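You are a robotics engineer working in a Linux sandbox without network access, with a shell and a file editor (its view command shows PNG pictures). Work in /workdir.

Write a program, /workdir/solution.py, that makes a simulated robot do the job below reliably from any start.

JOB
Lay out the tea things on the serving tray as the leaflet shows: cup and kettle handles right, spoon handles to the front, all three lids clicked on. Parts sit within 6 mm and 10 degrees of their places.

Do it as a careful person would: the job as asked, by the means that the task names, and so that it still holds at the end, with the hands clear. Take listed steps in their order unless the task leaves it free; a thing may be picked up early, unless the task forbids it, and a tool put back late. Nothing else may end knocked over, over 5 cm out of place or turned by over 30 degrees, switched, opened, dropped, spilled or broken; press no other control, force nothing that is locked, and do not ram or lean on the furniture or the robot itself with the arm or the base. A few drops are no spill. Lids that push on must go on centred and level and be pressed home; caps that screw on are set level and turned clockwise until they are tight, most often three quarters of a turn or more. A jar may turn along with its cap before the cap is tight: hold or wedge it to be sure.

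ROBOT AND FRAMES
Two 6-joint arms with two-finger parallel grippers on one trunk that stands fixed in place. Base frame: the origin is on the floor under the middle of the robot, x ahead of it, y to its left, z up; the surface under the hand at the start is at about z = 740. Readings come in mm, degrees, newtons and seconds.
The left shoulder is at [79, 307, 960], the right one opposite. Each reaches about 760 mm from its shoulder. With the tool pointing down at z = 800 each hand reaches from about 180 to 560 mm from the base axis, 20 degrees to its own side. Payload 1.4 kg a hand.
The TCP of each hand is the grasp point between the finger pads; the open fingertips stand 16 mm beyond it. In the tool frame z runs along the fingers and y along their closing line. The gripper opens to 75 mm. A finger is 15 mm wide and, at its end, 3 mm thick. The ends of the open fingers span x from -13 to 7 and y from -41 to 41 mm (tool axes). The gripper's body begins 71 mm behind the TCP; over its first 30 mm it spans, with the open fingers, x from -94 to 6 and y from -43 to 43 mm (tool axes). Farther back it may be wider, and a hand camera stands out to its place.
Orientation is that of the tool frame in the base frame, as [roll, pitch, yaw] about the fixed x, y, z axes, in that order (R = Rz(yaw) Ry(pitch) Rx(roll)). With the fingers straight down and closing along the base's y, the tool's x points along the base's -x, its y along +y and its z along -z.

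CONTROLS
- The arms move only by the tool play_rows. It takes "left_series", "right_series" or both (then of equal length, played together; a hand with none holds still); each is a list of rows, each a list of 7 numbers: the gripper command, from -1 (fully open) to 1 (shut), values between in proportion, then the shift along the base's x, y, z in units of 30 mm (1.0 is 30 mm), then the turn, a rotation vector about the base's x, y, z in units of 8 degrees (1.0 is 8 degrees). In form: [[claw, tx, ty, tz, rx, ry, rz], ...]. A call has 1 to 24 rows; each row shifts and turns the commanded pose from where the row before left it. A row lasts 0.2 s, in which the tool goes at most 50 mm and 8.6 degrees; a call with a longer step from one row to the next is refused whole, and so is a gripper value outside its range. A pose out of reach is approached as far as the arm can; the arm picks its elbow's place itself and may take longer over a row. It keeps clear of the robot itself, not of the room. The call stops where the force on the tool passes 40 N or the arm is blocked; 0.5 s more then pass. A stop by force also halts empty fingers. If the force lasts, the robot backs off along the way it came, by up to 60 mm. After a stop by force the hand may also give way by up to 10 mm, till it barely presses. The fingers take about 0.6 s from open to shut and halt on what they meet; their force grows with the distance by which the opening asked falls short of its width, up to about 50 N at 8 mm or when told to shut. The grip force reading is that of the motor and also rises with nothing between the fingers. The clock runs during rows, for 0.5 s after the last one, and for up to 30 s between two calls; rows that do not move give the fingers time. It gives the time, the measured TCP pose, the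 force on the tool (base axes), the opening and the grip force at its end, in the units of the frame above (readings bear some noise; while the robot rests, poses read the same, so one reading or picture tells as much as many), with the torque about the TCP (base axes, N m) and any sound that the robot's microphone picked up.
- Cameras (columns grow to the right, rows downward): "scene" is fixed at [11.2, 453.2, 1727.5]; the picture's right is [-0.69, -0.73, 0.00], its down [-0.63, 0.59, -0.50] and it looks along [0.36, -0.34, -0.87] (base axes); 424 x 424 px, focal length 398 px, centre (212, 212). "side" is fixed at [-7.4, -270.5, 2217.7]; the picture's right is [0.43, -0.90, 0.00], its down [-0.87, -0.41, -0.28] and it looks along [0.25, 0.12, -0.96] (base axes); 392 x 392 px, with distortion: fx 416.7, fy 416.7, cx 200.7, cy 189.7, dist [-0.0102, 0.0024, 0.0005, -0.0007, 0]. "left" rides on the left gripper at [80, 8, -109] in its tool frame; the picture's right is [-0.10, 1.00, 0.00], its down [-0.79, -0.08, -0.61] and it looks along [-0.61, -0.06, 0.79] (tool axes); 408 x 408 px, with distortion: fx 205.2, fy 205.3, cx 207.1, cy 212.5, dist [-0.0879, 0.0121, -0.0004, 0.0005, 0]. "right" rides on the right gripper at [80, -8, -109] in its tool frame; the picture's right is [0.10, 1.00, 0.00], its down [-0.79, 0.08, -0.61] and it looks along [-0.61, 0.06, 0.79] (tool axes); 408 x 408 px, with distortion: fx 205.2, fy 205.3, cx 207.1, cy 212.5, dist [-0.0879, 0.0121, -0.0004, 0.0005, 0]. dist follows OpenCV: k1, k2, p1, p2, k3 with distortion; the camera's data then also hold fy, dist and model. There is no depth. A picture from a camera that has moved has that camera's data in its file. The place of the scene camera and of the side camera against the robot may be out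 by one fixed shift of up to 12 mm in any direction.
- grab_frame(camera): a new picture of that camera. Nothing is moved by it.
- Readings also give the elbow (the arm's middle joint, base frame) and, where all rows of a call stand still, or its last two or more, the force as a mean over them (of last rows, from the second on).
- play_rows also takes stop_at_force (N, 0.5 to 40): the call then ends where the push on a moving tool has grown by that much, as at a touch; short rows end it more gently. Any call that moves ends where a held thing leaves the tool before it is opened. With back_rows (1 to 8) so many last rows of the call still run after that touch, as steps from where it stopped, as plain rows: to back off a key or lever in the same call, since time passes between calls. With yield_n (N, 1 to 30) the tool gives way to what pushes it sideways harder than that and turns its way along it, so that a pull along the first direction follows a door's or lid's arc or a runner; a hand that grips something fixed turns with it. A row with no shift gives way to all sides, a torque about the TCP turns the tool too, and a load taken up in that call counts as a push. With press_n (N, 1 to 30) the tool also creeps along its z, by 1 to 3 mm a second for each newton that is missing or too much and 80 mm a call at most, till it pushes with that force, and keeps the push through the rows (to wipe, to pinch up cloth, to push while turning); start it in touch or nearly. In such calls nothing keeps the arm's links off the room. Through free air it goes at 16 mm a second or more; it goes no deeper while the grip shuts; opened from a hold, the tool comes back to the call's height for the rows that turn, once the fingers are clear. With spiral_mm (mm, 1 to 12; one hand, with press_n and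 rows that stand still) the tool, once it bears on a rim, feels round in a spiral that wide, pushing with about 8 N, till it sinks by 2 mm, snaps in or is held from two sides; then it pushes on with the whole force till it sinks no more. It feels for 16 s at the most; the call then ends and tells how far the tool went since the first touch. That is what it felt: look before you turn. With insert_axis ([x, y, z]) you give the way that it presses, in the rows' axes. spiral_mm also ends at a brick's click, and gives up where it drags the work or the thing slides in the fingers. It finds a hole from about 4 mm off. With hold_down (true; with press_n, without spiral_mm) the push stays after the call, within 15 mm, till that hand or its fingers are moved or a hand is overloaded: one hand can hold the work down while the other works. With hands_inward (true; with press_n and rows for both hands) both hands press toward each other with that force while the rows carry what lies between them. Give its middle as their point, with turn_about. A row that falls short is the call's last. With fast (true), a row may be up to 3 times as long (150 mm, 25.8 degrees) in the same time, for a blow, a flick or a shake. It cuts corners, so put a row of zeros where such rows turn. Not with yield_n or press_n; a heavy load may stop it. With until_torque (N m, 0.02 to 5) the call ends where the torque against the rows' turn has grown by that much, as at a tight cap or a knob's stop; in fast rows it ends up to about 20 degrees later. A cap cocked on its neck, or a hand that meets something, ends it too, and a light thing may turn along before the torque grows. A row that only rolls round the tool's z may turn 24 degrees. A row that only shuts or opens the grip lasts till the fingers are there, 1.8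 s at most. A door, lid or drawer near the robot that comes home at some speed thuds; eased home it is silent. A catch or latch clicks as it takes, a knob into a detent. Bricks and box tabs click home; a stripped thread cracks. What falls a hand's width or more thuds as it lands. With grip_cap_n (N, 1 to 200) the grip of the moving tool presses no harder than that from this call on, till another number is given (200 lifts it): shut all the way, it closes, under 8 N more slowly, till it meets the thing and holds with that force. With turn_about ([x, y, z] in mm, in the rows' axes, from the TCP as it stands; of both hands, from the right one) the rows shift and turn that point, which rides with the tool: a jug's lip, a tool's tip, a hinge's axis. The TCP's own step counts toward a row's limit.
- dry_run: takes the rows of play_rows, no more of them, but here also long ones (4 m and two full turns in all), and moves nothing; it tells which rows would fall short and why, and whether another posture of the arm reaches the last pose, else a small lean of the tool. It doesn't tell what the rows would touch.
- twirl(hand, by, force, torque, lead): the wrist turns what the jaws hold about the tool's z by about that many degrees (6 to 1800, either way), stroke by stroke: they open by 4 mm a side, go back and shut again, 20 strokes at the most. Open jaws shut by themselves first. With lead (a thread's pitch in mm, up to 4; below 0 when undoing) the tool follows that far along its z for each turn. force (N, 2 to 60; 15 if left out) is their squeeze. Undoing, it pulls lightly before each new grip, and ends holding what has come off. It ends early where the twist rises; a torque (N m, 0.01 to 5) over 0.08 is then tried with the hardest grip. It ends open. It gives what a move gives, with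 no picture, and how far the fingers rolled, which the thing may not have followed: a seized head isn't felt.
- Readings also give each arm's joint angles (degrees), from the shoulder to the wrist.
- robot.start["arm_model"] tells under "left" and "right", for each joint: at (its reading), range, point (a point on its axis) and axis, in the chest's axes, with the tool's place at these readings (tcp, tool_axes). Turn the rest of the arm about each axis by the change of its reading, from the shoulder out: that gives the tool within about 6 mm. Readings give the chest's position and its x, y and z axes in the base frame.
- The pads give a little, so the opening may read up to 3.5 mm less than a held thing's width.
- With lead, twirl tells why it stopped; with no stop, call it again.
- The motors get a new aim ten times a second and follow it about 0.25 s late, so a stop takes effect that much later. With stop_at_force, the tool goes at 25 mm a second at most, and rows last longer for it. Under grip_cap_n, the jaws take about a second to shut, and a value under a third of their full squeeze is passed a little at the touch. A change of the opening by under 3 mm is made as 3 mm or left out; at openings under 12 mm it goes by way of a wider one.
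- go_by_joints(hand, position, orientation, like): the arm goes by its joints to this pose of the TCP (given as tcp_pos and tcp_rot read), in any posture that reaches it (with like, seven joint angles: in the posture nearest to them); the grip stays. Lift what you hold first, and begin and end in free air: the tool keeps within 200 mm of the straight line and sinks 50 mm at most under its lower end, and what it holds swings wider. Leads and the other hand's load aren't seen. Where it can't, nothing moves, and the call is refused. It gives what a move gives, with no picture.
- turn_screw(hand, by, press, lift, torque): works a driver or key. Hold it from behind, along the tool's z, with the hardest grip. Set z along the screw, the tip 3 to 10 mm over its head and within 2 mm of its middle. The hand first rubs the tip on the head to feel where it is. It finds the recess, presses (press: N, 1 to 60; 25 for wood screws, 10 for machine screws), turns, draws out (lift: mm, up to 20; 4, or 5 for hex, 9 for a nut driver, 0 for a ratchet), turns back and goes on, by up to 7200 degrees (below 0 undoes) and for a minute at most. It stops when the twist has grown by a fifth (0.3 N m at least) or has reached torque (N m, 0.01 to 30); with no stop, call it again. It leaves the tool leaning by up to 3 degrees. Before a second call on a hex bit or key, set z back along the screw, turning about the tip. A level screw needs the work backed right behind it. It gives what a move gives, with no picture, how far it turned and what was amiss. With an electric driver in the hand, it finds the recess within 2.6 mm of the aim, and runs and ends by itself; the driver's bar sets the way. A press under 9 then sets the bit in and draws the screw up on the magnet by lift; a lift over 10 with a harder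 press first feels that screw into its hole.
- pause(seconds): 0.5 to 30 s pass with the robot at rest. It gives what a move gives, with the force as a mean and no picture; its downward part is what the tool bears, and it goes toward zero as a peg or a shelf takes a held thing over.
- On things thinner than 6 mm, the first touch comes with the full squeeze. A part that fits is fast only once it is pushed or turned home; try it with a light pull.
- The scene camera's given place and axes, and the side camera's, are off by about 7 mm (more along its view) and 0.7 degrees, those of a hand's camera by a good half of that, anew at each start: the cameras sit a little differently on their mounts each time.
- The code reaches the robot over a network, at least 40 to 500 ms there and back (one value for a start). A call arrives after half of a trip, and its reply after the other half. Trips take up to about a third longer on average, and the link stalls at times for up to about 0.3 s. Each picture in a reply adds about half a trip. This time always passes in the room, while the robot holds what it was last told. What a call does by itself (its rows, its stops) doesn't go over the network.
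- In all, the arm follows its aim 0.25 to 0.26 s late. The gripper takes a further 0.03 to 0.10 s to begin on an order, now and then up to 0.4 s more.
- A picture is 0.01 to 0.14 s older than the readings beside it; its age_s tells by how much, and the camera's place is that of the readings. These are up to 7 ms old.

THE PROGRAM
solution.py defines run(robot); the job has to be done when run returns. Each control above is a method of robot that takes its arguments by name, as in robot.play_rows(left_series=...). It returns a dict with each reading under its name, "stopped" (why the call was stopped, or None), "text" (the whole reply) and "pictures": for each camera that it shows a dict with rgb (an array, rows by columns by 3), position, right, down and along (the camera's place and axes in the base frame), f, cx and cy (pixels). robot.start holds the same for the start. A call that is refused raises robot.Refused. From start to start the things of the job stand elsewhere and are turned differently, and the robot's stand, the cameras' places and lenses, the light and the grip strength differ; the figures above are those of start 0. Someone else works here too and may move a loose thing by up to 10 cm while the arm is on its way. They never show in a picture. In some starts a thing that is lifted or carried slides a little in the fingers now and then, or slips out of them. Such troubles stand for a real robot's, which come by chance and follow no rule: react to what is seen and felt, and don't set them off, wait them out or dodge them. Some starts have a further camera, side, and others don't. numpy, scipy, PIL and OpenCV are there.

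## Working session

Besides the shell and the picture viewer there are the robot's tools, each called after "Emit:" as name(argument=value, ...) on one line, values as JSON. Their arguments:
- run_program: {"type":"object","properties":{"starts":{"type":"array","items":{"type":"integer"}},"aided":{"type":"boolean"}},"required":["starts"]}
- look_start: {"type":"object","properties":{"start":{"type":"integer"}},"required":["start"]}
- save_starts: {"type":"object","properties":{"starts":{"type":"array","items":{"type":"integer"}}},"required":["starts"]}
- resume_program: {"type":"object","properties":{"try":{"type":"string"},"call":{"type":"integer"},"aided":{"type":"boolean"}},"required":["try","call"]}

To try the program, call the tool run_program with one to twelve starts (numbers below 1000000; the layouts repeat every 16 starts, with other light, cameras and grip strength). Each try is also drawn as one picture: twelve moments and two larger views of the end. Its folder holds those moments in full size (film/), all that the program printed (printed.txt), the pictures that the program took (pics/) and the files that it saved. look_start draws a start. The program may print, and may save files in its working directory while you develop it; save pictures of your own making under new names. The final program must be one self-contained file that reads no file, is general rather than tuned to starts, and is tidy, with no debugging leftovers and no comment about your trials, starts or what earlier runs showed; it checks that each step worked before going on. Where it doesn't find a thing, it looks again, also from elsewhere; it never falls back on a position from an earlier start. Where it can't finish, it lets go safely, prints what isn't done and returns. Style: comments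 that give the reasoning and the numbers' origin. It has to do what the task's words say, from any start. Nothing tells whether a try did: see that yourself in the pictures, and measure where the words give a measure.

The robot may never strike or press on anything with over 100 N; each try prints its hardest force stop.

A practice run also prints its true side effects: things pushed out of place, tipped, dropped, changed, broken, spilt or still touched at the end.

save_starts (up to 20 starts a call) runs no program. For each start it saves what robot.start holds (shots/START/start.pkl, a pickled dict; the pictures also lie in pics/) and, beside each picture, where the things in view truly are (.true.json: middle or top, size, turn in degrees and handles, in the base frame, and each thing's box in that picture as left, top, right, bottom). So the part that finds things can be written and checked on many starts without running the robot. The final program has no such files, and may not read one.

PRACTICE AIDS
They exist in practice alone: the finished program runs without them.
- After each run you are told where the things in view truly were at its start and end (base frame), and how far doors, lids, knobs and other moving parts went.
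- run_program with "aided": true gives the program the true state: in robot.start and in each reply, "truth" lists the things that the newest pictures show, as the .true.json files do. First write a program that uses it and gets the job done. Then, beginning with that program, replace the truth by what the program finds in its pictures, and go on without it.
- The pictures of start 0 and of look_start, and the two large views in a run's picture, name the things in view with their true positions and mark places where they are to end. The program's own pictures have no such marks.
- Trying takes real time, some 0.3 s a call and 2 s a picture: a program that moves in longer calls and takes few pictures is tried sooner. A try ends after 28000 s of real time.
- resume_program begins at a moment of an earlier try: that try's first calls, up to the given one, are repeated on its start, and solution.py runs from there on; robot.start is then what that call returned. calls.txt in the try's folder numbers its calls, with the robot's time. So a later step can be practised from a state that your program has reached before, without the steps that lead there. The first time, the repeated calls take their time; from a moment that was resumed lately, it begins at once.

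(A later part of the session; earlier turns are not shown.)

```bash
cd /workdir && cat src/p6_see.py; cat dev.py mkdev.py
```

```text
# ----------------------------------------------------------------------------------------------
# Seeing: a shape's pose is fitted so that its edges fall on like steps of colour in the pictures
# ----------------------------------------------------------------------------------------------


def twists(frame, points):
    """How the points move for 1 mm along, and one degree about, each of the frame's axes."""
    axes = frame[:3, :3].T[:, None]
    return np.r_[np.broadcast_to(axes, (3, len(points), 3)),
                 np.radians(np.cross(axes, points - frame[:3, 3]))]


def outline(shape, pose, view, others):
    """The shape's edge points that the view shows: their indices, their places, the edges' normals
    in the picture and the step of colour to expect there."""
    facing = ((apply(inv(pose), view.eye) - shape.quads[:, 0]) * shape.normals).sum(1) > 0
    one, two = facing[shape.sides].T
    index = np.flatnonzero((one != two) | (one & shape.marked))
    points, tangents = apply(pose, shape.points[index]), shape.tangents[index] @ pose[:3, :3].T
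    uv, rays, far = view.project(points), unit(points - view.eye), norm(points - view.eye)
    across = np.cross(rays, tangents)
    keep = (view.free(uv) > 4) & (norm(across) > 0.3)
    keep[keep] = cast(view.eye, rays[keep], [(shape, pose)])[0] > far[keep] - 1
    index, points, tangents, uv, rays, far, across = (
        a[keep] for a in (index, points, tangents, uv, rays, far, across))
    across = unit(across) / view.focal[0]
    rays = unit(np.r_[rays - across, rays + across])
    own, colour = cast(view.eye, rays, [(shape, pose)])
    depth, behind = cast(view.eye, rays, others)
    behind[np.isinf(depth)] = WHITE
    # What the shape rests on may seem to cut into it by a few millimetres.
    colour = np.where((own < depth + 3)[:, None], colour, behind).reshape(2, -1, 3) @ OPPONENT
    keep = (depth.reshape(2, -1).min(0) > far - 4) & np.isfinite(own.reshape(2, -1)).any(0)
    normals = unit(view.project(points + tangents) - uv)[:, ::-1] * (1, -1)
    normals *= np.sign(((view.project(points + 200 * across) - uv) * normals).sum(1))[:, None]
    steps = (colour[1] - colour[0]) / (colour[..., :1].mean(0) + 30)
    return index[keep], points[keep], normals[keep], steps[keep]


class Evidence:
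    """What lies across each expected edge of some bodies, in half pixels up to reach either way."""

    def __init__(self, bodies, views, others, frame, reach):
        self.offsets = np.arange(-2 * reach, 2 * reach + 1) / 2
        wide = np.arange(-2 * reach - 2, 2 * reach + 3) / 2
        rates, lines, steps, trust = [], [], [], []
        for view, (k, (shape, pose)) in itertools.product(views, enumerate(bodies)):
            index, points, normals, step = outline(shape, pose, view, bodies[:k] + bodies[k + 1:] + others)
            uv = view.project(points)
            rates.append(((view.project(points + 0.1 * twists(frame, points)) - uv)
                          * normals).sum(-1).T / 0.1)
            places = uv[:, None] + wide[:, None] * normals[:, None]
            along = normals[:, None, ::-1] * (0.9, -0.9)
            lines.append((sample(view.lab, places + along, np.nan)
                          + sample(view.lab, places - along, np.nan)) / 2)
            steps.append(step)
            # Edges at the foot, where a shadow lies, count less; so do those far from the frame.
            trust.append(np.where(shape.points[index, 2] < 2.5, 0.3, 1)
                         / (1 + (norm(points - frame[:3, 3]) / 150) ** 2))
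        self.rates, lines, steps, trust = map(np.concatenate, (rates, lines, steps, trust))
        size = norm(steps)[:, None]
        change = np.nan_to_num(lines[:, 4:] - lines[:, :-4])
        level = np.nan_to_num((lines[:, 4:, 0] + lines[:, :-4, 0]) / 2) + 30
        # Where both sides are expected alike, shading decides which is the brighter.
        self.rise = np.where(size > 0.2, np.einsum("nsc,nc->ns", change, unit(steps)),
                             abs(change[..., 0]))
        alike = np.clip(self.rise / (norm(change) + 1e-6), 0, 1) ** 3
        strength = (self.rise / level / (0.03 + 0.17 * size)) ** 2
        self.quality = alike * strength / (1 + strength)
        self.weight = np.clip(size[:, 0] / 0.35, 0.4, 1) * trust
        self.peaks = np.zeros_like(self.rise, bool)
        self.peaks[:, 1:-1] = (self.rise[:, 1:-1] > self.rise[:, :-2]) & (
            self.rise[:, 1:-1] >= self.rise[:, 2:])

    def search(self, twists, blur):
        """The support that the edges give to each of the twists."""
        support = cv2.GaussianBlur((self.quality * self.peaks).astype(np.float32), (0, 0),
                                   2 * blur, sigmaY=0.01) * 5 * blur
        support = np.minimum(support, 1) * self.weight[:, None].astype(np.float32)
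        support[:, [0, -1]] = 0
        sums, firsts = [], np.arange(len(support)) * len(self.offsets)
        for some in np.array_split(twists, len(twists) // 2000 + 1):
            slots = np.clip(2 * (some @ self.rates.T - self.offsets[0]) + 0.5, 0, len(self.offsets) - 1)
            sums.append(support.ravel()[slots.astype(int) + firsts].sum(1))
        return np.concatenate(sums)

    def nearest(self, expected, scale):
        """The best edge near each expected offset: its offset and its quality."""
        liking = self.quality * self.peaks * np.exp(-((self.offsets - expected[:, None]) / scale) ** 2 / 2)
        rows, slot = np.arange(len(liking)), np.clip(liking.argmax(1), 1, len(self.offsets) - 2)
        before, top, after = (self.rise[rows, slot + k] for k in (-1, 0, 1))
        fine = np.clip((after - before) / np.maximum(4 * top - 2 * (before + after), 1e-6), -0.5, 0.5)
        return self.offsets[slot] + fine / 2, (self.quality * self.peaks)[rows, slot]


def fit(bodies, views, others, spread, frame=None, window=None):
    """Fit (shape, pose)s as one to the views, from a guess that may be off by spread along and about
    the axes of frame (the first's own, if none). A window of twists is searched first.

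    Gives the first's pose, the share of the edges that are found, and how many are in sight."""
    frame = bodies[0][1] if frame is None else frame
    held, total = [inv(frame) @ pose for _, pose in bodies], np.zeros(6)
    stages = [(5, 2.0), (3, 1.0)] if window is None else [(0, 0), (4, 1.5), (3, 1.0)]
    for reach, scale in stages:
        if not reach:
            pixel = min(norm(view.eye - frame[:3, 3]) / view.focal[0] for view in views)
            span = norm(window[:, :3]).max() + np.radians(norm(window[:, 3:]).max()) * bodies[0][0].radius
        seen = Evidence([(shape, frame @ T) for (shape, _), T in zip(bodies, held)], views, others, frame,
                        reach or int(min(span / pixel, 30)) + 3)
        if len(seen.weight) < 12:
            return frame @ held[0], 0.0, 0
        x = np.zeros(6)
        if not reach:
            x = window[(seen.search(window, 1.2) * (1 - 0.01 * norm(window / spread) ** 2)).argmax()]
        for _ in range(3 if reach else 0):
            offsets, quality = seen.nearest(seen.rates @ x, scale)
            # Errors run alike along an edge, so a point counts as if it were 1.5 pixels off.
            w = seen.weight * quality / (1 + ((offsets - seen.rates @ x) / scale * 1.5) ** 2) / 1.5 ** 2
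            prior = 1 / np.square(spread)
            x = np.linalg.solve((seen.rates.T * w) @ seen.rates + np.diag(prior),
                                (seen.rates.T * w) @ offsets - prior * total)
        frame, total = frame @ nudge(x), total + x
    found = quality * np.exp(-(offsets - seen.rates @ x) ** 2 / 2 / 1.2 ** 2)
    return frame @ held[0], found @ seen.weight / seen.weight.sum(), seen.weight.sum()


def best_fit(fits):
    return max(fits, key=lambda entry: entry[1])


def window(*axes):
    """All twists made of the given (limit, step) or None along and about x, y and z."""
    ranges = [np.arange(-(a[0] // a[1]), a[0] // a[1] + 1) * a[1] if a else [0.0] for a in axes]
    return np.stack(np.meshgrid(*ranges), -1).reshape(-1, 6)


# -- finding things without a guess

CELL = 2.5


def plan_edges(kind):
    """The kind's level outline from above: points, normals and steps of colour.

    Short sides count as much as long ones, lest any long line pass for a slim thing."""
    view = View(dict(rgb=np.zeros((8, 8, 3)), f=500, cx=200, cy=200), shift(z=900) @ turn(0, 180))
    view.room = np.full((400, 400), 9, np.float32)
    ground = Shape(box((160, 160, 160), (-400, 400), (-400, 400), (-2, -1)), step=900)
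    _, points, normals, steps = outline(kind.shape, np.eye(4), view, [(ground, np.eye(4))])
    keep = (abs(points[:, 2] - kind.level) < 5) & (norm(steps) > 0.1)
    points, normals, steps = points[keep, :2], normals[keep] * (1, -1), steps[keep]
    weight = np.minimum(norm(steps), 0.5)
    weight = weight / (np.square(normals @ normals.T) @ weight)
    return points, normals, unit(steps) * (weight / weight.sum())[:, None]


def plan_gradients(views, plane):
    """The pictures' steps of colour, laid onto a level grid and averaged: an outline at just that
    height falls on the same cells in all of them."""
    total, count = np.zeros((2, *plane.shape), np.float32), np.zeros(plane.shape[:2], np.float32)
    for view in views:
        coarse = view.project(plane[::4, ::4]).astype(np.float32)
        uv = sample(coarse, np.stack(np.indices(plane.shape[:2])[::-1], -1) / 4, -99)
        lab = cv2.GaussianBlur(sample(view.lab, uv), (0, 0), 0.7)
        steps = np.array(np.gradient(lab, axis=(1, 0))) / (lab[..., :1] + 30)
        rays = view.eye - plane
        weight = (view.free(uv) > 4) * (rays[..., 2] / norm(rays) ** 2 * 300).clip(0) ** 3
        total += steps * (weight / np.sqrt(np.square(steps).sum((0, 3)) + 0.03 ** 2))[..., None]
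        count += weight
    return (total / (count + 0.02)[..., None]).transpose(0, 3, 1, 2)


def guesses(kind, views, middle, half, ground, yaws, most, taken):
    """The likeliest upright poses of a kind within a rectangle of the table, off the taken things."""
    margin = kind.shape.radius
    plane = grid(half[0] + margin, half[1] + margin, CELL, ground + kind.level) + (*middle, 0)
    size = [fft.next_fast_len(n, True) for n in plane.shape[:2]]
    spectrum = fft.rfft2(plan_gradients(views, plane), size)
    points, normals, steps = plan_edges(kind)
    scores = []
    for yaw in yaws:
        R = turn(2, yaw)[:2, :2]
        column, row = np.round(-points @ R.T / CELL).astype(int).T
        pattern = np.zeros((*size, 2, 3), np.float32)
        np.add.at(pattern, (row, column), (normals @ R.T)[:, :, None] * steps[:, None])
        scores.append(fft.irfft2((spectrum * fft.rfft2(pattern.transpose(2, 3, 0, 1))).sum((0, 1)), size))
    scores = np.array(scores)[:, :plane.shape[0], :plane.shape[1]]
    best, found = scores.max(0) * (abs(plane[..., :2] - middle) < half).all(-1), []
    for thing in taken:
        best[thing.covers(plane)] = 0
    while len(found) < most and best.max() > 0.1:
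        at = np.unravel_index(best.argmax(), best.shape)
        found.append((best[at], stood(*plane[at][:2], ground, yaws[scores[:, at[0], at[1]].argmax()])))
        best[norm(plane - plane[at]) < 0.45 * margin] = 0
    return found


def best_views(views, point, count=3):
    """The views that show the point nearest, and clear of the fingers."""
    def merit(view):
        far = norm(point - view.eye)
        return min(view.free(view.project(point)) * far / view.focal[0], 45) / far ** 1.5
    return [view for view in sorted(views, key=merit, reverse=True)[:count] if merit(view) > 0]


def likeness(shape, pose, views, others):
    """How well the colours on and around the shape go with those that it would show there."""
    seen, expected = [], []
    for view in views:
        middle = apply(pose, shape.middle)
        along = unit(middle - view.eye)
        right = unit(np.cross(view.pose[:3, 1], along))
        points = middle + (shape.radius + 8) * grid(1, 1, 0.05)[..., :2] @ [right, np.cross(along, right)]
        rays = unit(points - view.eye).reshape(-1, 3)
        own, colour = cast(view.eye, rays, [(shape, pose)])
        depth, behind = cast(view.eye, rays, others)
        behind[np.isinf(depth)] = WHITE
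        shown = np.isfinite(own) & (own < depth + 3)
        uv = view.project(points)
        keep = (cv2.dilate(shown.reshape(41, 41).astype(np.uint8), np.ones((7, 7))) > 0) & (view.free(uv) > 3)
        if keep.sum() > 20:
            for pile, rgb in ((seen, sample(view.rgb, uv)[keep]),
                              (expected, np.where(shown[:, None], colour, behind)[keep.ravel()])):
                tone = np.log(rgb + 25) @ OPPONENT
                pile.append(tone - tone.mean(0))
    return unit(np.concatenate(seen).ravel()) @ unit(np.concatenate(expected).ravel()) if seen else 0.0


# The upper side of a handle as (x, z), the width that it shows within, and whether it is brighter
# (1) or darker (-1) than what lies behind it.
HANDLES = {"cup": ([(34, 55), (37, 56), (40, 56), (43, 55), (46, 52.5), (49, 49), (51, 44)], 7.5, 1),
           "kettle": ([(56, 120), (64, 120), (72, 120), (80, 116), (88, 110), (96, 102), (101, 85)], 14, -1)}


def handle_turns(kind, pose, views):
    """The turns of a round body at which the pictures show a ridge where its handle would be."""
    path, width, sign = HANDLES[kind.name]
    yaws = np.arange(0, 360, 1.5)
    lines = apply(pose @ turn(2, yaws), [(x, y, z) for y in (-width, 0, width) for x, z in path])
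    left, crest, right = np.split(lines, 3, 1)
    total, count = 0, 3
    for view in views:
        uv, rays, far = view.project(lines), unit(crest - view.eye), norm(crest - view.eye)
        a, b, c = np.split(sign * np.log(sample(view.lab, uv)[..., 0] + 15), 3, 1)
        body = Shape(lathe(WHITE, (kind.foot, 0), (path[0][0] - 0.7 * width, kind.level)), step=99)
        clear = cast(view.eye, rays.reshape(-1, 3), [(body, pose)])[0].reshape(far.shape) > far - 3
        weight = (clear * (view.free(uv).reshape(len(yaws), 3, -1).min(1) > 2)
                  * np.square(norm(np.cross(rays, unit(right - left))) * 250 / far))
        total += (np.tanh(np.minimum(b - a, b - c) / 0.15).clip(-0.3) * weight).sum(1)
        count += weight.sum(1)
    ridge, turns = sum(np.roll(total / count, k) * (3 - abs(k)) for k in range(-2, 3)), []
    while len(turns) < 4 and ridge.max() > (0.5 * turns[0][0] if turns else -9):
        turns.append((ridge.max(), yaws[ridge.argmax()]))
        ridge[abs(wrap(yaws - turns[-1][1])) < 20] = -9
    return [yaw for _, yaw in turns]


UPRIGHT = np.array([6, 6, 0.6, 0.2, 0.2, 8])      # how far a guess at a standing thing may be off


def around(kind, reach=4.5, rise=0):
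    """The window in which a standing thing is looked for near a guess."""
    return window((reach, 1.5), (reach, 1.5), (rise, 3), None, None, (12, 3) if kind.period else None)


def find(kind, views, middle, half, ground, bodies, taken):
    """Things of a kind within a rectangle of the table: (score, thing), the likeliest first.

    ground tells the height that a thing stands at, and the bodies may hide it; the taken things
    leave no room for it."""
    round_body = kind.name in ("cup", "kettle", "stand") or not kind.period
    yaws = [0] if round_body else np.arange(0, kind.period, max(300 / kind.shape.radius, 4))
    found = []
    most = 10 if kind.name in ("spoon", "sweet") else 4
    for _, pose in guesses(kind, views, middle, half, ground(middle), yaws, most, taken):
        pose[2, 3] = ground(pose[:2, 3])
        near = best_views(views, apply(pose, kind.shape.middle))
        if not near:
            continue
        turns = turn(2, np.arange(0, 180 if kind.name == "stand" else 1, 20))
        if kind.name in HANDLES:
            pose = fit([(kind.shape, pose)], near, bodies, UPRIGHT, window=around(kind))[0]
            turns = turn(2, np.array(handle_turns(kind, pose, near)))
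        if kind.name == "spoon":
            # Its handle, which shows best, looks the same from either end.
            turns = [np.eye(4), about((0, -26.8, 0), turn(2, 180))]
        for turned in turns:
            T, score, _ = fit([(kind.shape, pose @ turned)], near, bodies, UPRIGHT, window=around(kind))
            # The two tubs, packs and lids differ in a colour alone, which may show only from aside.
            wide = best_views(views, T[:3, 3], 8)
            if not kind.twin or likeness(kind.shape, T, wide, bodies) > likeness(kind.twin.shape, T, wide, bodies):
                found.append((score * (1 + likeness(kind.shape, T, near, bodies)) / 2, Thing(kind, T)))
    best = []
    for score, thing in sorted(found, key=lambda entry: -entry[0]):
        points = apply(thing.pose, kind.skin[::40])
        if all(other.covers(points).mean() < 0.15 for _, other in best) and all(
                other.covers(points).mean() < 0.4 for other in taken):
            best.append((score, thing))
    return best

# ======================= development wrapper =======================
import pickle,time,base64,traceback,zlib
RESUME=None
PLACES=None
SEENTXT=set()
class Spy:
    def __init__(s,robot,n=0): s.r=robot;s.n=n;s.start=robot.start;s.Refused=robot.Refused;s.t=0;s.truth={};s.last=None
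    def __getattr__(s,name):
        f=getattr(s.r,name)
        def g(**k):
            s.n+=1;r=f(**k);s.t=r.get('t',s.t)
            for t in r.get('truth') or []: s.truth.setdefault(t['name'],{});s.last=r['truth']
            snd=r.get("heard")
            for l in r['text'].split('\n'):
                key=''.join(c for c in l if c.isalpha())[:40]
                if key not in SEENTXT and not l.startswith(('left_','right_','truth',' ','{','[')): SEENTXT.add(key);L('   TEXT',l[:300])
            if r.get('stopped') or snd: L(f'   !! {snd} {(r.get("stopped") or "").split("hand): ")[-1][:60]}',*[l[-40:] for l in r['text'].split('\n') if 'first touch' in l])
            return r
        return g
_log=open('log.txt','w');SPY=None;VIEWS=[]
def L(*a): print(f'[{SPY.n} {SPY.t:.0f}s]',*a,file=_log,flush=True)
def R(v,d=1): return np.round(np.asarray(v,float),d).tolist()
def describe(G):
    z=G[:3,2];return f"tilt {np.degrees(np.arccos(-z[2]))*(1 if G[2,0]<=0 else -1):.0f} at {np.round(G[:3,3]).astype(int).tolist()}"
_look=Arm.look
def look(arm):
    v=_look(arm);v.i=len(VIEWS)
    VIEWS.append(dict(tag='run',h=arm.hand,rgb=v.rgb.astype(np.uint8),pose=v.pose,tcp=v.tcp,state=v.state,gap=v.gap,n=SPY.n,truth=SPY.last,fits=[],pic=dict(f=v.focal[0],fy=v.focal[1],cx=v.centre[0]+.5,cy=v.centre[1]+.5,dist=v.dist)));return v
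Arm.look=look
_fit=fit;QUIET=[True];SC=[]
nm=lambda sh:next(k for k,v in JOB.kinds.items() if v.shape is sh)
def fit(bodies,views,others,spread,frame=None,window=None):
    r=_fit(bodies,views,others,spread,frame,window)
    SC.append(r[1])
    if not QUIET[0]:
        F=bodies[0][1] if frame is None else frame
        d=between(np.eye(4),inv(F)@r[0]@inv(bodies[0][1])@F)
        L(f'   fit v{[v.i for v in views]} {nm(bodies[0][0])} d={R(d)} s={r[1]:.2f} n={r[2]:.0f}')
        for v in views: VIEWS[v.i]['fits'].append(dict(bodies=[(nm(a),b) for a,b in bodies],others=[(nm(a),b) for a,b in others],spread=spread,frame=frame,pose=r[0],score=r[1]))
    return r
_find=find
def find(kind,*a):
    q=QUIET[0];QUIET[0]=True;r=_find(kind,*a);QUIET[0]=q
    if not q: L('   find',kind.name,[(round(s,2),R(t.pose[:2,3],0)) for s,t in r[:3]])
    return r
_settle=Arm.settle
def settle(arm,T,*a,**k):
    n=SPY.n;b=between(arm.pose,T);r=_settle(arm,T,*a,**k);L(f'   settle {R(b[:3])} -> {R(between(arm.pose,T))} in {SPY.n-n}');return r
Arm.settle=settle
_grip=Arm.grip
def grip(arm,o,*a,**k):
    b=arm.pose;_grip(arm,o,*a,**k);L(f'   grip {o:.0f} gap {arm.gap:.1f} F {arm.reply[arm.hand+"_grip_force"]:.0f} moved {R(between(b,arm.pose)[:3])}')
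Arm.grip=grip
TN={'kettle':'kettle','glass':'glass','napkin pack':'napkin pack','coaster':'coaster','stand':'napkin stand','saucer':'saucer','cup':'cup','spoon':'spoon','tea tub':'tea tub','sugar tub':'sugar tub','tea pack':'bag pack','sugar pack':'sachet','tray':'tray','sweet':'toffee'}
def truly(job,place):
    T=getattr(SPY,'last',None);name=PLAN[place][0]
    if not T or name not in TN: return ''
    for t in T:
        if 'tray' in t['name']: job._tt=stood(*t['centre'][:2],TABLE,t['yaw'])
    if not hasattr(job,'_tt'): return ''
    p=place
    while PLAN[p][1]!='tray': p=PLAN[p][1]
    G=job._tt@shift(*{**RINGS,**FRAMES}[p][:2]);o=[]
    for t in T:
        if TN[name] in t['name']:
            P=stood(*t['centre'][:2],t['foot_top_z'][0],t['yaw'])@shift({'kettle':-22.5,'cup':-13.3}.get(name,0));D=inv(G)@P
            o.append((norm(D[:2,3]),f"TRUE {R(D[:2,3])} yaw {wrap(yaw_of(D),job.kinds[name].period or 1):.1f} z {R(np.array(t['foot_top_z'])-TABLE)} tilt {t.get('tilt',0)}"))
    return min(o)[1] if o else ''
FR=[]
_follow=Arm.follow
def follow(arm,*legs,**k):
    q0=arm.q
    try: _follow(arm,*legs,**k)
    finally:
        if len(legs[-1]): FR.append(dict(h=arm.hand,q0=q0,to=np.array(legs[-1][-1]),q=arm.q,aim=arm.aim,way=arm.way,load=arm.load,speed=k.get('speed',45),touch=k.get('touch',False),n=SPY.n))
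    if not arm.aim_known: L('   !! resync',R(arm.aim-arm.q),arm.reply['text'][:300].replace('\n','|'))
    if k.get('touch'): L(f'   reached, left {R(between(forward(arm.hand,arm.q),forward(arm.hand,legs[-1][-1])))} F {R(arm.force,0)}')
Arm.follow=follow
_press=Arm.press
def press(arm,*a):
    b=arm.pose;n=SPY.n;r=_press(arm,*a);L(f'   press {r} in {SPY.n-n-1} moved {R(between(b,arm.pose)[:3])}');return r
Arm.press=press
LASTB=['']
def _binit(s,m='own way'): Exception.__init__(s,m);LASTB[0]=m[:60];L('   blocked:',m[:90])
Blocked.__init__=_binit
class Dev(Job):
    def take(s,move):
        thing=move.thing;L(f'  take {thing.kind.name} at {R(thing.pose[:3,3],0)} {move.arm.hand} {describe(thing.pose@move.open)} open {move.opening:.0f} skew {abs(move.open-move.shut).max()>0}');return Job.take(s,move)
    def put(s,move,*a):
        r=Job.put(s,move,*a)
        if r: G=s.goal(move.place);L(f'   stands {R(between(np.eye(4),inv(G)@move.thing.pose@min(move.kind.turns,key=lambda T:abs(wrap(yaw_of(inv(G)@move.thing.pose@T))))))}')
        return r
    def destination(s,move):
        aim,f=Job.destination(s,move);L(f'  put {"FINAL" if f else "stage"} {R(aim[:3,3],0)} {describe(move.touch_down(aim))} level {move.level}');return aim,f
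    def lower(s,move,*a):
        r=Job.lower(s,move,*a);L(f'   high {r[1]:.1f}');return r
    def in_hand(s,move,view,spread):
        h=move.held;q=QUIET[0];QUIET[0]=True;SC.clear();r=Job.in_hand(s,move,view,spread);QUIET[0]=q
        W=view.tcp;c=apply(W,(-3,0,8));d=between(W@h@inv(W@h)@shift(*c),W@move.held@inv(W@h)@shift(*c))
        VIEWS[view.i]['fits'].append(dict(bodies=[(move.kind.name,W@h)],others=[(nm(a),b) for a,b in s.others(move.thing)],spread=spread,frame=None,pose=W@move.held,score=SC[0],held=h))
        L(f'   in_hand v{view.i} d={R(d)} s={SC[0]:.2f}/{max(SC[1:]):.2f} gap {move.arm.gap:.1f} lean {tilt_of(W@move.held):.0f}');return r
    def recover(s,move):
        L('  RECOVER',LASTB[0],'gap',move.arm.gap);return Job.recover(s,move)
    def look_for(s,thing,*a):
        L('  LOOK FOR',thing.kind.name);return Job.look_for(s,thing,*a)
    def lay(s,place):
        s.checkpoint(place);L(f'{place.upper()} cpu {time.process_time():.0f}')
        try: return Job.lay(s,place)
        except Lost as e: L('FAILED',place,e);raise
        finally: L(f' = {place}',truly(s,place))
    def press_home(s,lid):
        L('  POKE');r=Job.press_home(s,lid);L('  poked',r);return r
    def confirm(s,t):
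        r=Job.confirm(s,t);L('  confirm',R(t.pose[:3,3],0),r);return r
    def review(s):
        s.checkpoint('review'+str(sum(t.place is not None for t in s.things)));L('REVIEW');Job.review(s);L(' = review')
    def check(s,thing):
        L('  CHECK',thing.place);Job.check(s,thing);L('  checked',thing.place)
    def survey(s):
        L('SURVEY');QUIET[0]=True;Job.survey(s);QUIET[0]=False;L('survey',len(s.things))
    def checkpoint(s,tag):
        st=dict(n=SPY.n,things=[(t.kind.name,t.pose,t.place) for t in s.things],out=s.out and s.out.hand,
            arms={h:{k:({a:b for a,b in v.items() if a not in('pictures','text','truth')} if k=='reply' else v) for k,v in vars(a).items() if k not in('robot','frictions')}|dict(fr=[vars(f) for f in a.frictions]) for h,a in s.arms.items()})
        CHECK.setdefault(tag,pickle.dumps(st));pickle.dump(CHECK,open('check.pkl','wb'))
CHECK={}
def dev_job(robot):
    global SPY,JOB
    SPY=Spy(robot)
    if RESUME:
        st=pickle.loads(zlib.decompress(base64.b64decode(RESUME)));SPY.n=st['n']
        SPY.start={**st['arms']['left']['reply'],**st['arms']['right']['reply']}
    JOB=job=Dev(SPY)
    for t in robot.start.get('truth') or []:
        if 'tray' in t['name']: job._tt=stood(*t['centre'][:2],TABLE,t['yaw'])
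    if RESUME:
        job.things=[]
        for a,P,pl in st['things']: job.things.append(Thing(job.kinds[a],P));job.things[-1].place=pl
        job.tray=job.things[0];job.surveyed=True;job.out=job.arms.get(st['out']);QUIET[0]=False
        for h in HANDS:
            for f,v in zip(job.arms[h].frictions,st["arms"][h].pop("fr")): vars(f).update(dict(doubts=0*v["misses"]+.1)|v)
            vars(job.arms[h]).update(st['arms'][h])
    return job
def dev_end(job):
    pickle.dump(dict(log=VIEWS,fr=FR,errors={h:job.arms[h].errors for h in HANDS},tray=job.tray.pose),open('log.pkl','wb'))
    print('cpu',round(time.process_time()))
def run(robot):
    job=dev_job(robot)
    try:
        if not RESUME: job.calibrate();job.survey()
        if PLACES:
            for place in PLACES: job.lay(place)
        else: job.lay_all()
    except Exception: L(traceback.format_exc());print('crash')
    finally:
        try: job.checkpoint('end');job.finish()
        except Exception: L(traceback.format_exc());print('crash')
        print('undone',[(p,job.reasons.get(p)) for p in PLAN if not job.filled(p)]);dev_end(job)
"""mkdev.py [run:place] [places=a,b] [extra.py]"""
import sys,glob,pickle,base64,zlib,ast
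s=''.join(open(f).read() for f in sorted(glob.glob('/workdir/src/p[1-8]_*.py')));d=open('/workdir/dev.py').read()
for a in sys.argv[1:]:
    if a.startswith('places='): d=d.replace('PLACES=None','PLACES='+repr(a[7:].split(',')))
    elif a.endswith('.py'): d+=open(a).read()
    else:
        r,p=a.split(':');b=pickle.load(open(f'/workdir/runs/{r}/check.pkl','rb'))[p]
        d=d.replace('RESUME=None','RESUME='+repr(base64.b64encode(zlib.compress(b))));print('resume',r,'call',pickle.loads(b)['n'])
ast.parse(s+d);open('/workdir/solution.py','w').write(s+d)
```

```bash
cd /workdir && sed -n 500,548p src/p8_job.py; grep -n "GLASS" runs/045_start124/log.txt; W=150 ./lg.sh 045_start124 GLASS 2>/dev/null | head -120; cat lg.sh
```

```text
        for back, out in ((1, 0), (0.6, 0), (0.3, 8), (0, 20)):
            start = arm.pose
            corners = [start, shift(z=8) @ start if holding else backed(start, back * move.kind.entry)]
            end = hover(arm, self.terrain(move.thing), shift(out) @ corners[1], height - 8 * holding,
                        arm.gap, move.carried)
            out = end[0, 3] - corners[1][0, 3]
            corners += [shift(out, 0, out / 3 if holding else min(2 * out, height)) @ corners[1], end]
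            way = np.vstack([line(arm, a, b, 7) for a, b in zip(corners, corners[1:])])
            with suppress(InOwnWay):
                return arm.follow(way[:np.argmin(np.r_[leeway(way) > 0, False])], speed=14, rest=3)
        raise InOwnWay

    def take(self, move):
        """Look at the thing, grip it and lift it. Gives False if it needs another grasp after all."""
        arm, thing, kind = move.arm, move.thing, move.kind
        arm.snapped = arm.aim_known = False      # no error of the command outlasts a carry
        terrain = self.terrain()
        self.travel(arm, hover(arm, terrain, backed(move.target, kind.entry), HOVER, move.opening),
                    terrain, move.opening)
        pose = self.spot(thing, [arm.look()], STANDING)
        if pose is None:
            raise Blocked("it isn't there")
        thing.pose, thing.place = pose, None
        grasp = pose @ move.open
        if leeway(arm.solve(grasp)) < 2.5:
            return False
        tips = apply(grasp, hand_solids(move.opening)[0][0])[:, 2].min()
        rise = 1 if kind.entry else pose[2, 3] + kind.shape.high[2] + 3 - tips
        arm.follow(self.reach_for(arm, grasp, rise, (0, 0, 12), kind.entry), speed=7, rest=1, touch=True)
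        arm.settle(grasp, 1.6, height=0.8, tries=4, touch=True)
        before = arm.pose
        if before[2, 3] - grasp[2, 3] > np.clip(rise / 2, 4.5, 8):
            raise Blocked("the fingers have come down on something")
        arm.grip(0, 6, grip_cap_n=kind.squeeze)
        if not move.gripped():
            raise Blocked("the jaws missed it")
        spread = TAKEN
        if kind.entry:
            move.held = hanging(inv(pose) @ before)
        else:
            # The jaws have centred the thing, and have turned it some way into line with them.
            middle, skew = apply(move.shut, (-3, 0, 8)), wrap(yaw_of(move.open) - yaw_of(move.shut))
            held = inv(arm.pose) @ pose
            move.held = shift(y=-apply(held, middle)[1]) @ held @ about(middle, turn(2, 0.7 * skew))
            spread = TAKEN + abs(skew) * np.array([0.12, 0, 0, 0, 0, 0.25])
        move.origin = pose @ move.open @ inv(move.shut)
        arm.load = kind.weight
        self.back_off(move)
        if not move.gripped():
620:[777 1288s] GLASS cpu 80
798:[1123 1859s] GLASS cpu 105
777 GLASS cpu 80
777 take glass at [339,597,744] left tilt -0 at [337,598,830] open 75 skew False
780 fit v[174] glass d=[1.3,0.1,0.4,0,0,-0.6] s=0.86 n=111
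784 reached,left [-1.1,-1.1,0.6,-0.1,0.1,-0.1] F [1,0,1]
787 grip 0 gap 58.7 F 17 moved [1.2,0.5,-0.4]
789 in_hand v175 d=[0.8,0.2,0.2,0,-0.2,-0.6] s=0.80/0.81 gap 58.7 lean 0
789 put FINAL [285,-41,753] tilt 1 at [283,-43,839] level 1
792 in_hand v176 d=[-0.1,0,-0.1,-0.1,0.1,0] s=0.39/0.38 gap 58.7 lean 1
792 fit v[176] tray d=[-2.8,-1.5,-0.4,0,0,-0.2] s=0.40 n=494
792 fit v[176] coaster d=[0.2,0,-0.1,0,-0.1,-0.1] s=0.47 n=101
797 reached,left [0.2,-1,0.4,-0.3,-0.2,0.1] F [-1,0,3]
798 high -1.4
799 grip 69 gap 68.7 F 0 moved [0.6,0.3,0.6]
803 fit v[177] tray d=[-1.6,-0.4,-0.1,0,0,0] s=0.39 n=515
803 fit v[177] tray d=[-1.6,-0.4,-0.1,0,0,0] s=0.39 n=514
803 fit v[178] tray d=[-1.2,0,0.2,0,0,-0.1] s=0.46 n=568
803 fit v[177,178] glass d=[2.8,1.8,0.1,0.8,0.4,0.2] s=0.38 n=217
803 fit v[177,178] glass d=[7.7,0.7,-3.1,0.1,-2.2,0.9] s=0.31 n=214
803 fit v[177,178] glass d=[5.5,5.6,-3.1,2.7,-0.8,-1.1] s=0.30 n=216
803 fit v[177,178] glass d=[0.3,5.8,-3.3,2.9,1.7,-0.1] s=0.30 n=217
803 fit v[177,178] glass d=[1.6,1.9,0.9,0.3,1.5,-1.1] s=0.29 n=212
803 fit v[177,178] glass d=[-1.5,-4.6,-1.3,-3.4,2.9,-0.4] s=0.34 n=214
803 fit v[177,178] glass d=[6.4,-4.2,-1.1,-3.2,-1.9,0.4] s=0.33 n=214
803 stands [-2.1,-3.1,-0.3,-0.9,0,-0.1]
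803 CHECK coaster
809 fit v[180] tray d=[-1.7,0.9,-0.6,0,0,0.1] s=0.45 n=455
809 fit v[181] tray d=[-1.6,-1.7,0.8,0,0,0] s=0.43 n=387
809 fit v[180,181] coaster d=[-0.5,0.6,-1,1.6,-0.2,-0.8] s=0.48 n=218
809 fit v[180,181] coaster d=[5.8,3.6,-2,0.7,-0.4,0.5] s=0.39 n=216
809 fit v[180,181] coaster d=[-0.4,-0.1,0.1,2.2,-1.9,-1.6] s=0.45 n=224
809 fit v[180,181] coaster d=[0.5,-0.7,0.5,0.2,2.4,-0.9] s=0.45 n=227
809 fit v[180,181] coaster d=[1.7,1.8,-2.4,0.8,1.4,0.9] s=0.49 n=225
809 fit v[180,181] coaster d=[1.4,3.3,-0.5,-0.1,0,-1.1] s=0.43 n=229
809 fit v[180,181] coaster d=[3.1,4.9,-0.8,-2.5,-0.8,-0.6] s=0.43 n=219
809 checked coaster
809 take glass at [282,-39,753] right tilt 1 at [285,-42,839] open 75 skew False
812 fit v[182] glass d=[-1,2.4,-0.9,-0.1,0,0] s=0.52 n=105
816 reached,left [-1.1,-0.6,-0.3,0,0.1,-0.1] F [0,0,3]
818 grip 0 gap 58.1 F 18 moved [-0.2,0,-0.2]
819 TEXT stopped in row 6 (right hand): the held thing left the tool; the commanded pose is now the measured one
819 !! None the held thing left the tool; the commanded pose is now the 
819 blocked: stopped in row 6 (right hand): the held thing left the tool; the commanded pose is now the
819 RECOVER stopped in row 6 (right hand): the held thing left the tool; gap 46.1
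820 grip 55 gap 55.1 F 0 moved [0.2,-0.2,-0.5]
822 LOOK FOR glass
828 find glass [(np.float64(0.14),[408,69]),(np.float64(0.11),[305,47]),(np.float64(0.09),[325,-68])]
833 fit v[186,187] glass d=[-1.1,1.9,0.1,-3.3,-1.4,-0.3] s=0.03 n=216
833 fit v[186,187] glass d=[-0.5,2.4,0.6,-3.6,-1,0.4] s=0.04 n=217
833 fit v[186,187] glass d=[-0.5,1.8,0.7,-3.5,-0.9,-0.1] s=0.03 n=220
833 fit v[186,187] glass d=[-1.2,1.8,0.9,-3.3,-0.9,-0.6] s=0.03 n=218
833 fit v[186,187] glass d=[-2,1.5,-0.2,-2.6,-3.1,-0.4] s=0.03 n=221
833 fit v[186,187] glass d=[-1.8,1.8,-0.2,-2.9,-2.6,-0.3] s=0.03 n=216
833 fit v[186,187] glass d=[-1,2,-0.2,-3.3,-1.3,-0.5] s=0.03 n=218
833 fit v[186,187] glass d=[-1.2,2,-1.1,-3.5,-0.9,-0.2] s=0.04 n=220
833 fit v[186,187] glass d=[-1.3,2.6,-0.1,-4.6,-1.9,-0.7] s=0.03 n=216
833 fit v[186,187] glass d=[-1.3,2.3,0.4,-3.9,-2,-0.3] s=0.03 n=221
833 fit v[186,187] glass d=[-2.7,0.9,1.5,-2.3,-3,-0.2] s=0.04 n=217
833 fit v[186,187] glass d=[-2.3,1.3,0,-2.5,-3.3,-0.4] s=0.03 n=217
833 fit v[186,187] glass d=[-0.6,2.2,-0.5,-2.8,-0.8,0.3] s=0.03 n=218
833 confirm [408,69,746] False
846 find glass [(np.float64(0.14),[405,197]),(np.float64(0.11),[398,133]),(np.float64(0.04),[204,148])]
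851 fit v[193,194] glass d=[1,0.4,0.9,-0.6,2.2,-0.7] s=0.10 n=217
851 fit v[193,194] glass d=[-2.2,0.2,2,-0.8,1.8,-0.4] s=0.09 n=216
851 fit v[193,194] glass d=[-0.5,-0.4,2.4,-1.3,0.9,-0.3] s=0.09 n=220
851 fit v[193,194] glass d=[-0.4,-0.2,2.4,-1.4,0.2,-1.1] s=0.09 n=218
851 fit v[193,194] glass d=[0.7,0.6,0.9,-0.4,2.6,-0.1] s=0.10 n=219
851 fit v[193,194] glass d=[1.5,0.4,0.1,-0.8,2,0.2] s=0.09 n=221
851 fit v[193,194] glass d=[2.1,1.8,-1.6,0,1.4,0.4] s=0.11 n=218
851 fit v[193,194] glass d=[2.6,0,0.6,-0.4,-1.7,0.6] s=0.09 n=218
851 fit v[193,194] glass d=[-0.2,1.4,0.6,-0.8,0.3,0.3] s=0.11 n=217
851 fit v[193,194] glass d=[0.1,1.6,-0.9,-1.9,1.6,0] s=0.10 n=218
851 fit v[193,194] glass d=[0.2,0.5,0,-0.5,-0.8,0.1] s=0.10 n=219
851 fit v[193,194] glass d=[-0.5,1.2,-0.7,-0.9,2.9,-0.1] s=0.10 n=219
851 fit v[193,194] glass d=[3.5,1.7,-0.4,-0.7,-0.2,-1.2] s=0.11 n=221
851 confirm [405,197,746] False
860 TEXT left hand out of reach,approached as far as the arm can: row 8 (row 8: the arm would meet the robot's body; short by 9.0 mm and 2.0 degrees)
860 TEXT the left forearm leant on something,up to 7 N
860 blocked: the arm fell short
868 find glass [(np.float64(0.07),[612,103]),(np.float64(0.04),[325,310]),(0,[55,-316])]
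868 SURVEY
964 survey 21
964 SURVEY
1060 survey 21
1060 FAILED glass the glass is not to be seen
1060 = glass TRUE [-6.4,0.9] yaw 0.0 z [12,104] tilt 0
1060 LEFT CUP cpu 99
1060 take cup at [422,-213,739] right tilt 38 at [414,-213,795] open 75 skew False
1063 fit v[291] cup d=[1,-1.2,0.3,0,0,0.5] s=0.63 n=150
1067 reached,left [-0.6,0.9,-0.6,0.4,0.4,-0.1] F [-1,-1,2]
1068 grip 0 gap 60.9 F 23 moved [0.3,-0.2,-0.7]
1070 in_hand v292 d=[0,0.2,0.4,0.7,0.5,-0.2] s=0.61/0.62 gap 60.9 lean 1
1070 put FINAL [277,269,751] tilt 39 at [276,262,807] level 1
1073 in_hand v293 d=[0,0,0.6,0.7,-0.3,0] s=0.53/0.57 gap 60.9 lean 0
1073 fit v[293] tray d=[-1.5,0.2,0.7,0,-0.1,0] s=0.57 n=411
1073 fit v[293] saucer d=[0.2,0.1,-0.1,0,-0.2,0] s=0.71 n=233
1082 reached,left [-0.8,-0.1,-3.3,-0.2,0.2,0] F [-2,-7,0]
1083 high 1.3
1084 grip 70 gap 69.9 F 0 moved [0.3,1.6,0.3]
1088 fit v[294] tray d=[-1.2,0.3,1.6,0,0,-0.1] s=0.63 n=338
1088 fit v[295] tray d=[-0.8,0.2,1.4,0,0,0.1] s=0.58 n=476
1088 fit v[294,295] cup d=[-0.9,2.6,0.2,-0.3,0.6,0.8] s=0.58 n=356
1088 stands [-1.3,1.1,0.8,0,0.7,0.8]
1088 = left cup TRUE [-1.5,0.8] yaw 0.0 z [11,74] tilt 1
1088 RIGHT CUP cpu 101
1088 take cup at [403,-333,740] right tilt -0 at [402,-335,796] open 75 skew False
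1091 fit v[296] cup d=[-1.3,-0.8,0.6,0.1,-0.1,1.6] s=0.47 n=155
1097 reached,left [0.9,-0.6,0.2,-0.3,0,-0.1] F [0,1,2]
1098 grip 0 gap 60.9 F 23 moved [-0.2,-0.2,-1.9]
1100 in_hand v297 d=[0.1,0.1,0.4,0.9,-0.2,-0.7] s=0.48/0.50 gap 60.9 lean 1
1100 put FINAL [293,105,751] tilt -1 at [291,107,805] level 1
1103 in_hand v298 d=[0.1,-0.1,0.1,0,-0.1,-0.1] s=0.48/0.48 gap 60.9 lean 0
1103 fit v[298] tray d=[-1.2,1.3,-0.5,0.1,0,0] s=0.53 n=528
1103 fit v[298] saucer d=[0,0,0,0,0,-0.2] s=0.82 n=189
1108 reached,left [1.5,0.9,-3.3,0.1,-0.3,-0.1] F [-1,-2,4]
1109 high 2.0
1110 grip 70 gap 69.9 F 0 moved [-0.1,0.4,1.4]
1114 fit v[299] tray d=[-0.2,0.5,0,0.1,0,-0.1] s=0.54 n=623
1114 fit v[300] tray d=[0.1,1,-0.4,0.1,0,0] s=0.56 n=665
1114 fit v[299,300] cup d=[1.3,-1.3,1.5,0.5,0.3,-0.7] s=0.51 n=321
1114 fit v[299,300] cup d=[-0.2,-0.8,-1.9,1.2,-1.7,1.1] s=0.39 n=320
#!/bin/bash
# lg.sh run [from-regex] [to-regex]
f=/workdir/runs/$1/log.txt
awk -v a="$2" -v b="$3" 'a==""||$0~a{p=1} p&&b!=""&&$0~b{exit} p' $f | grep -v settle | sed 's/^\[\([0-9]*\) [0-9]*s\]/\1/; s/, /,/g; s/  */ /g; s/-0\.0/0/g; s/\.0\([],]\)/\1/g' | cut -c1-${W:-150}
```

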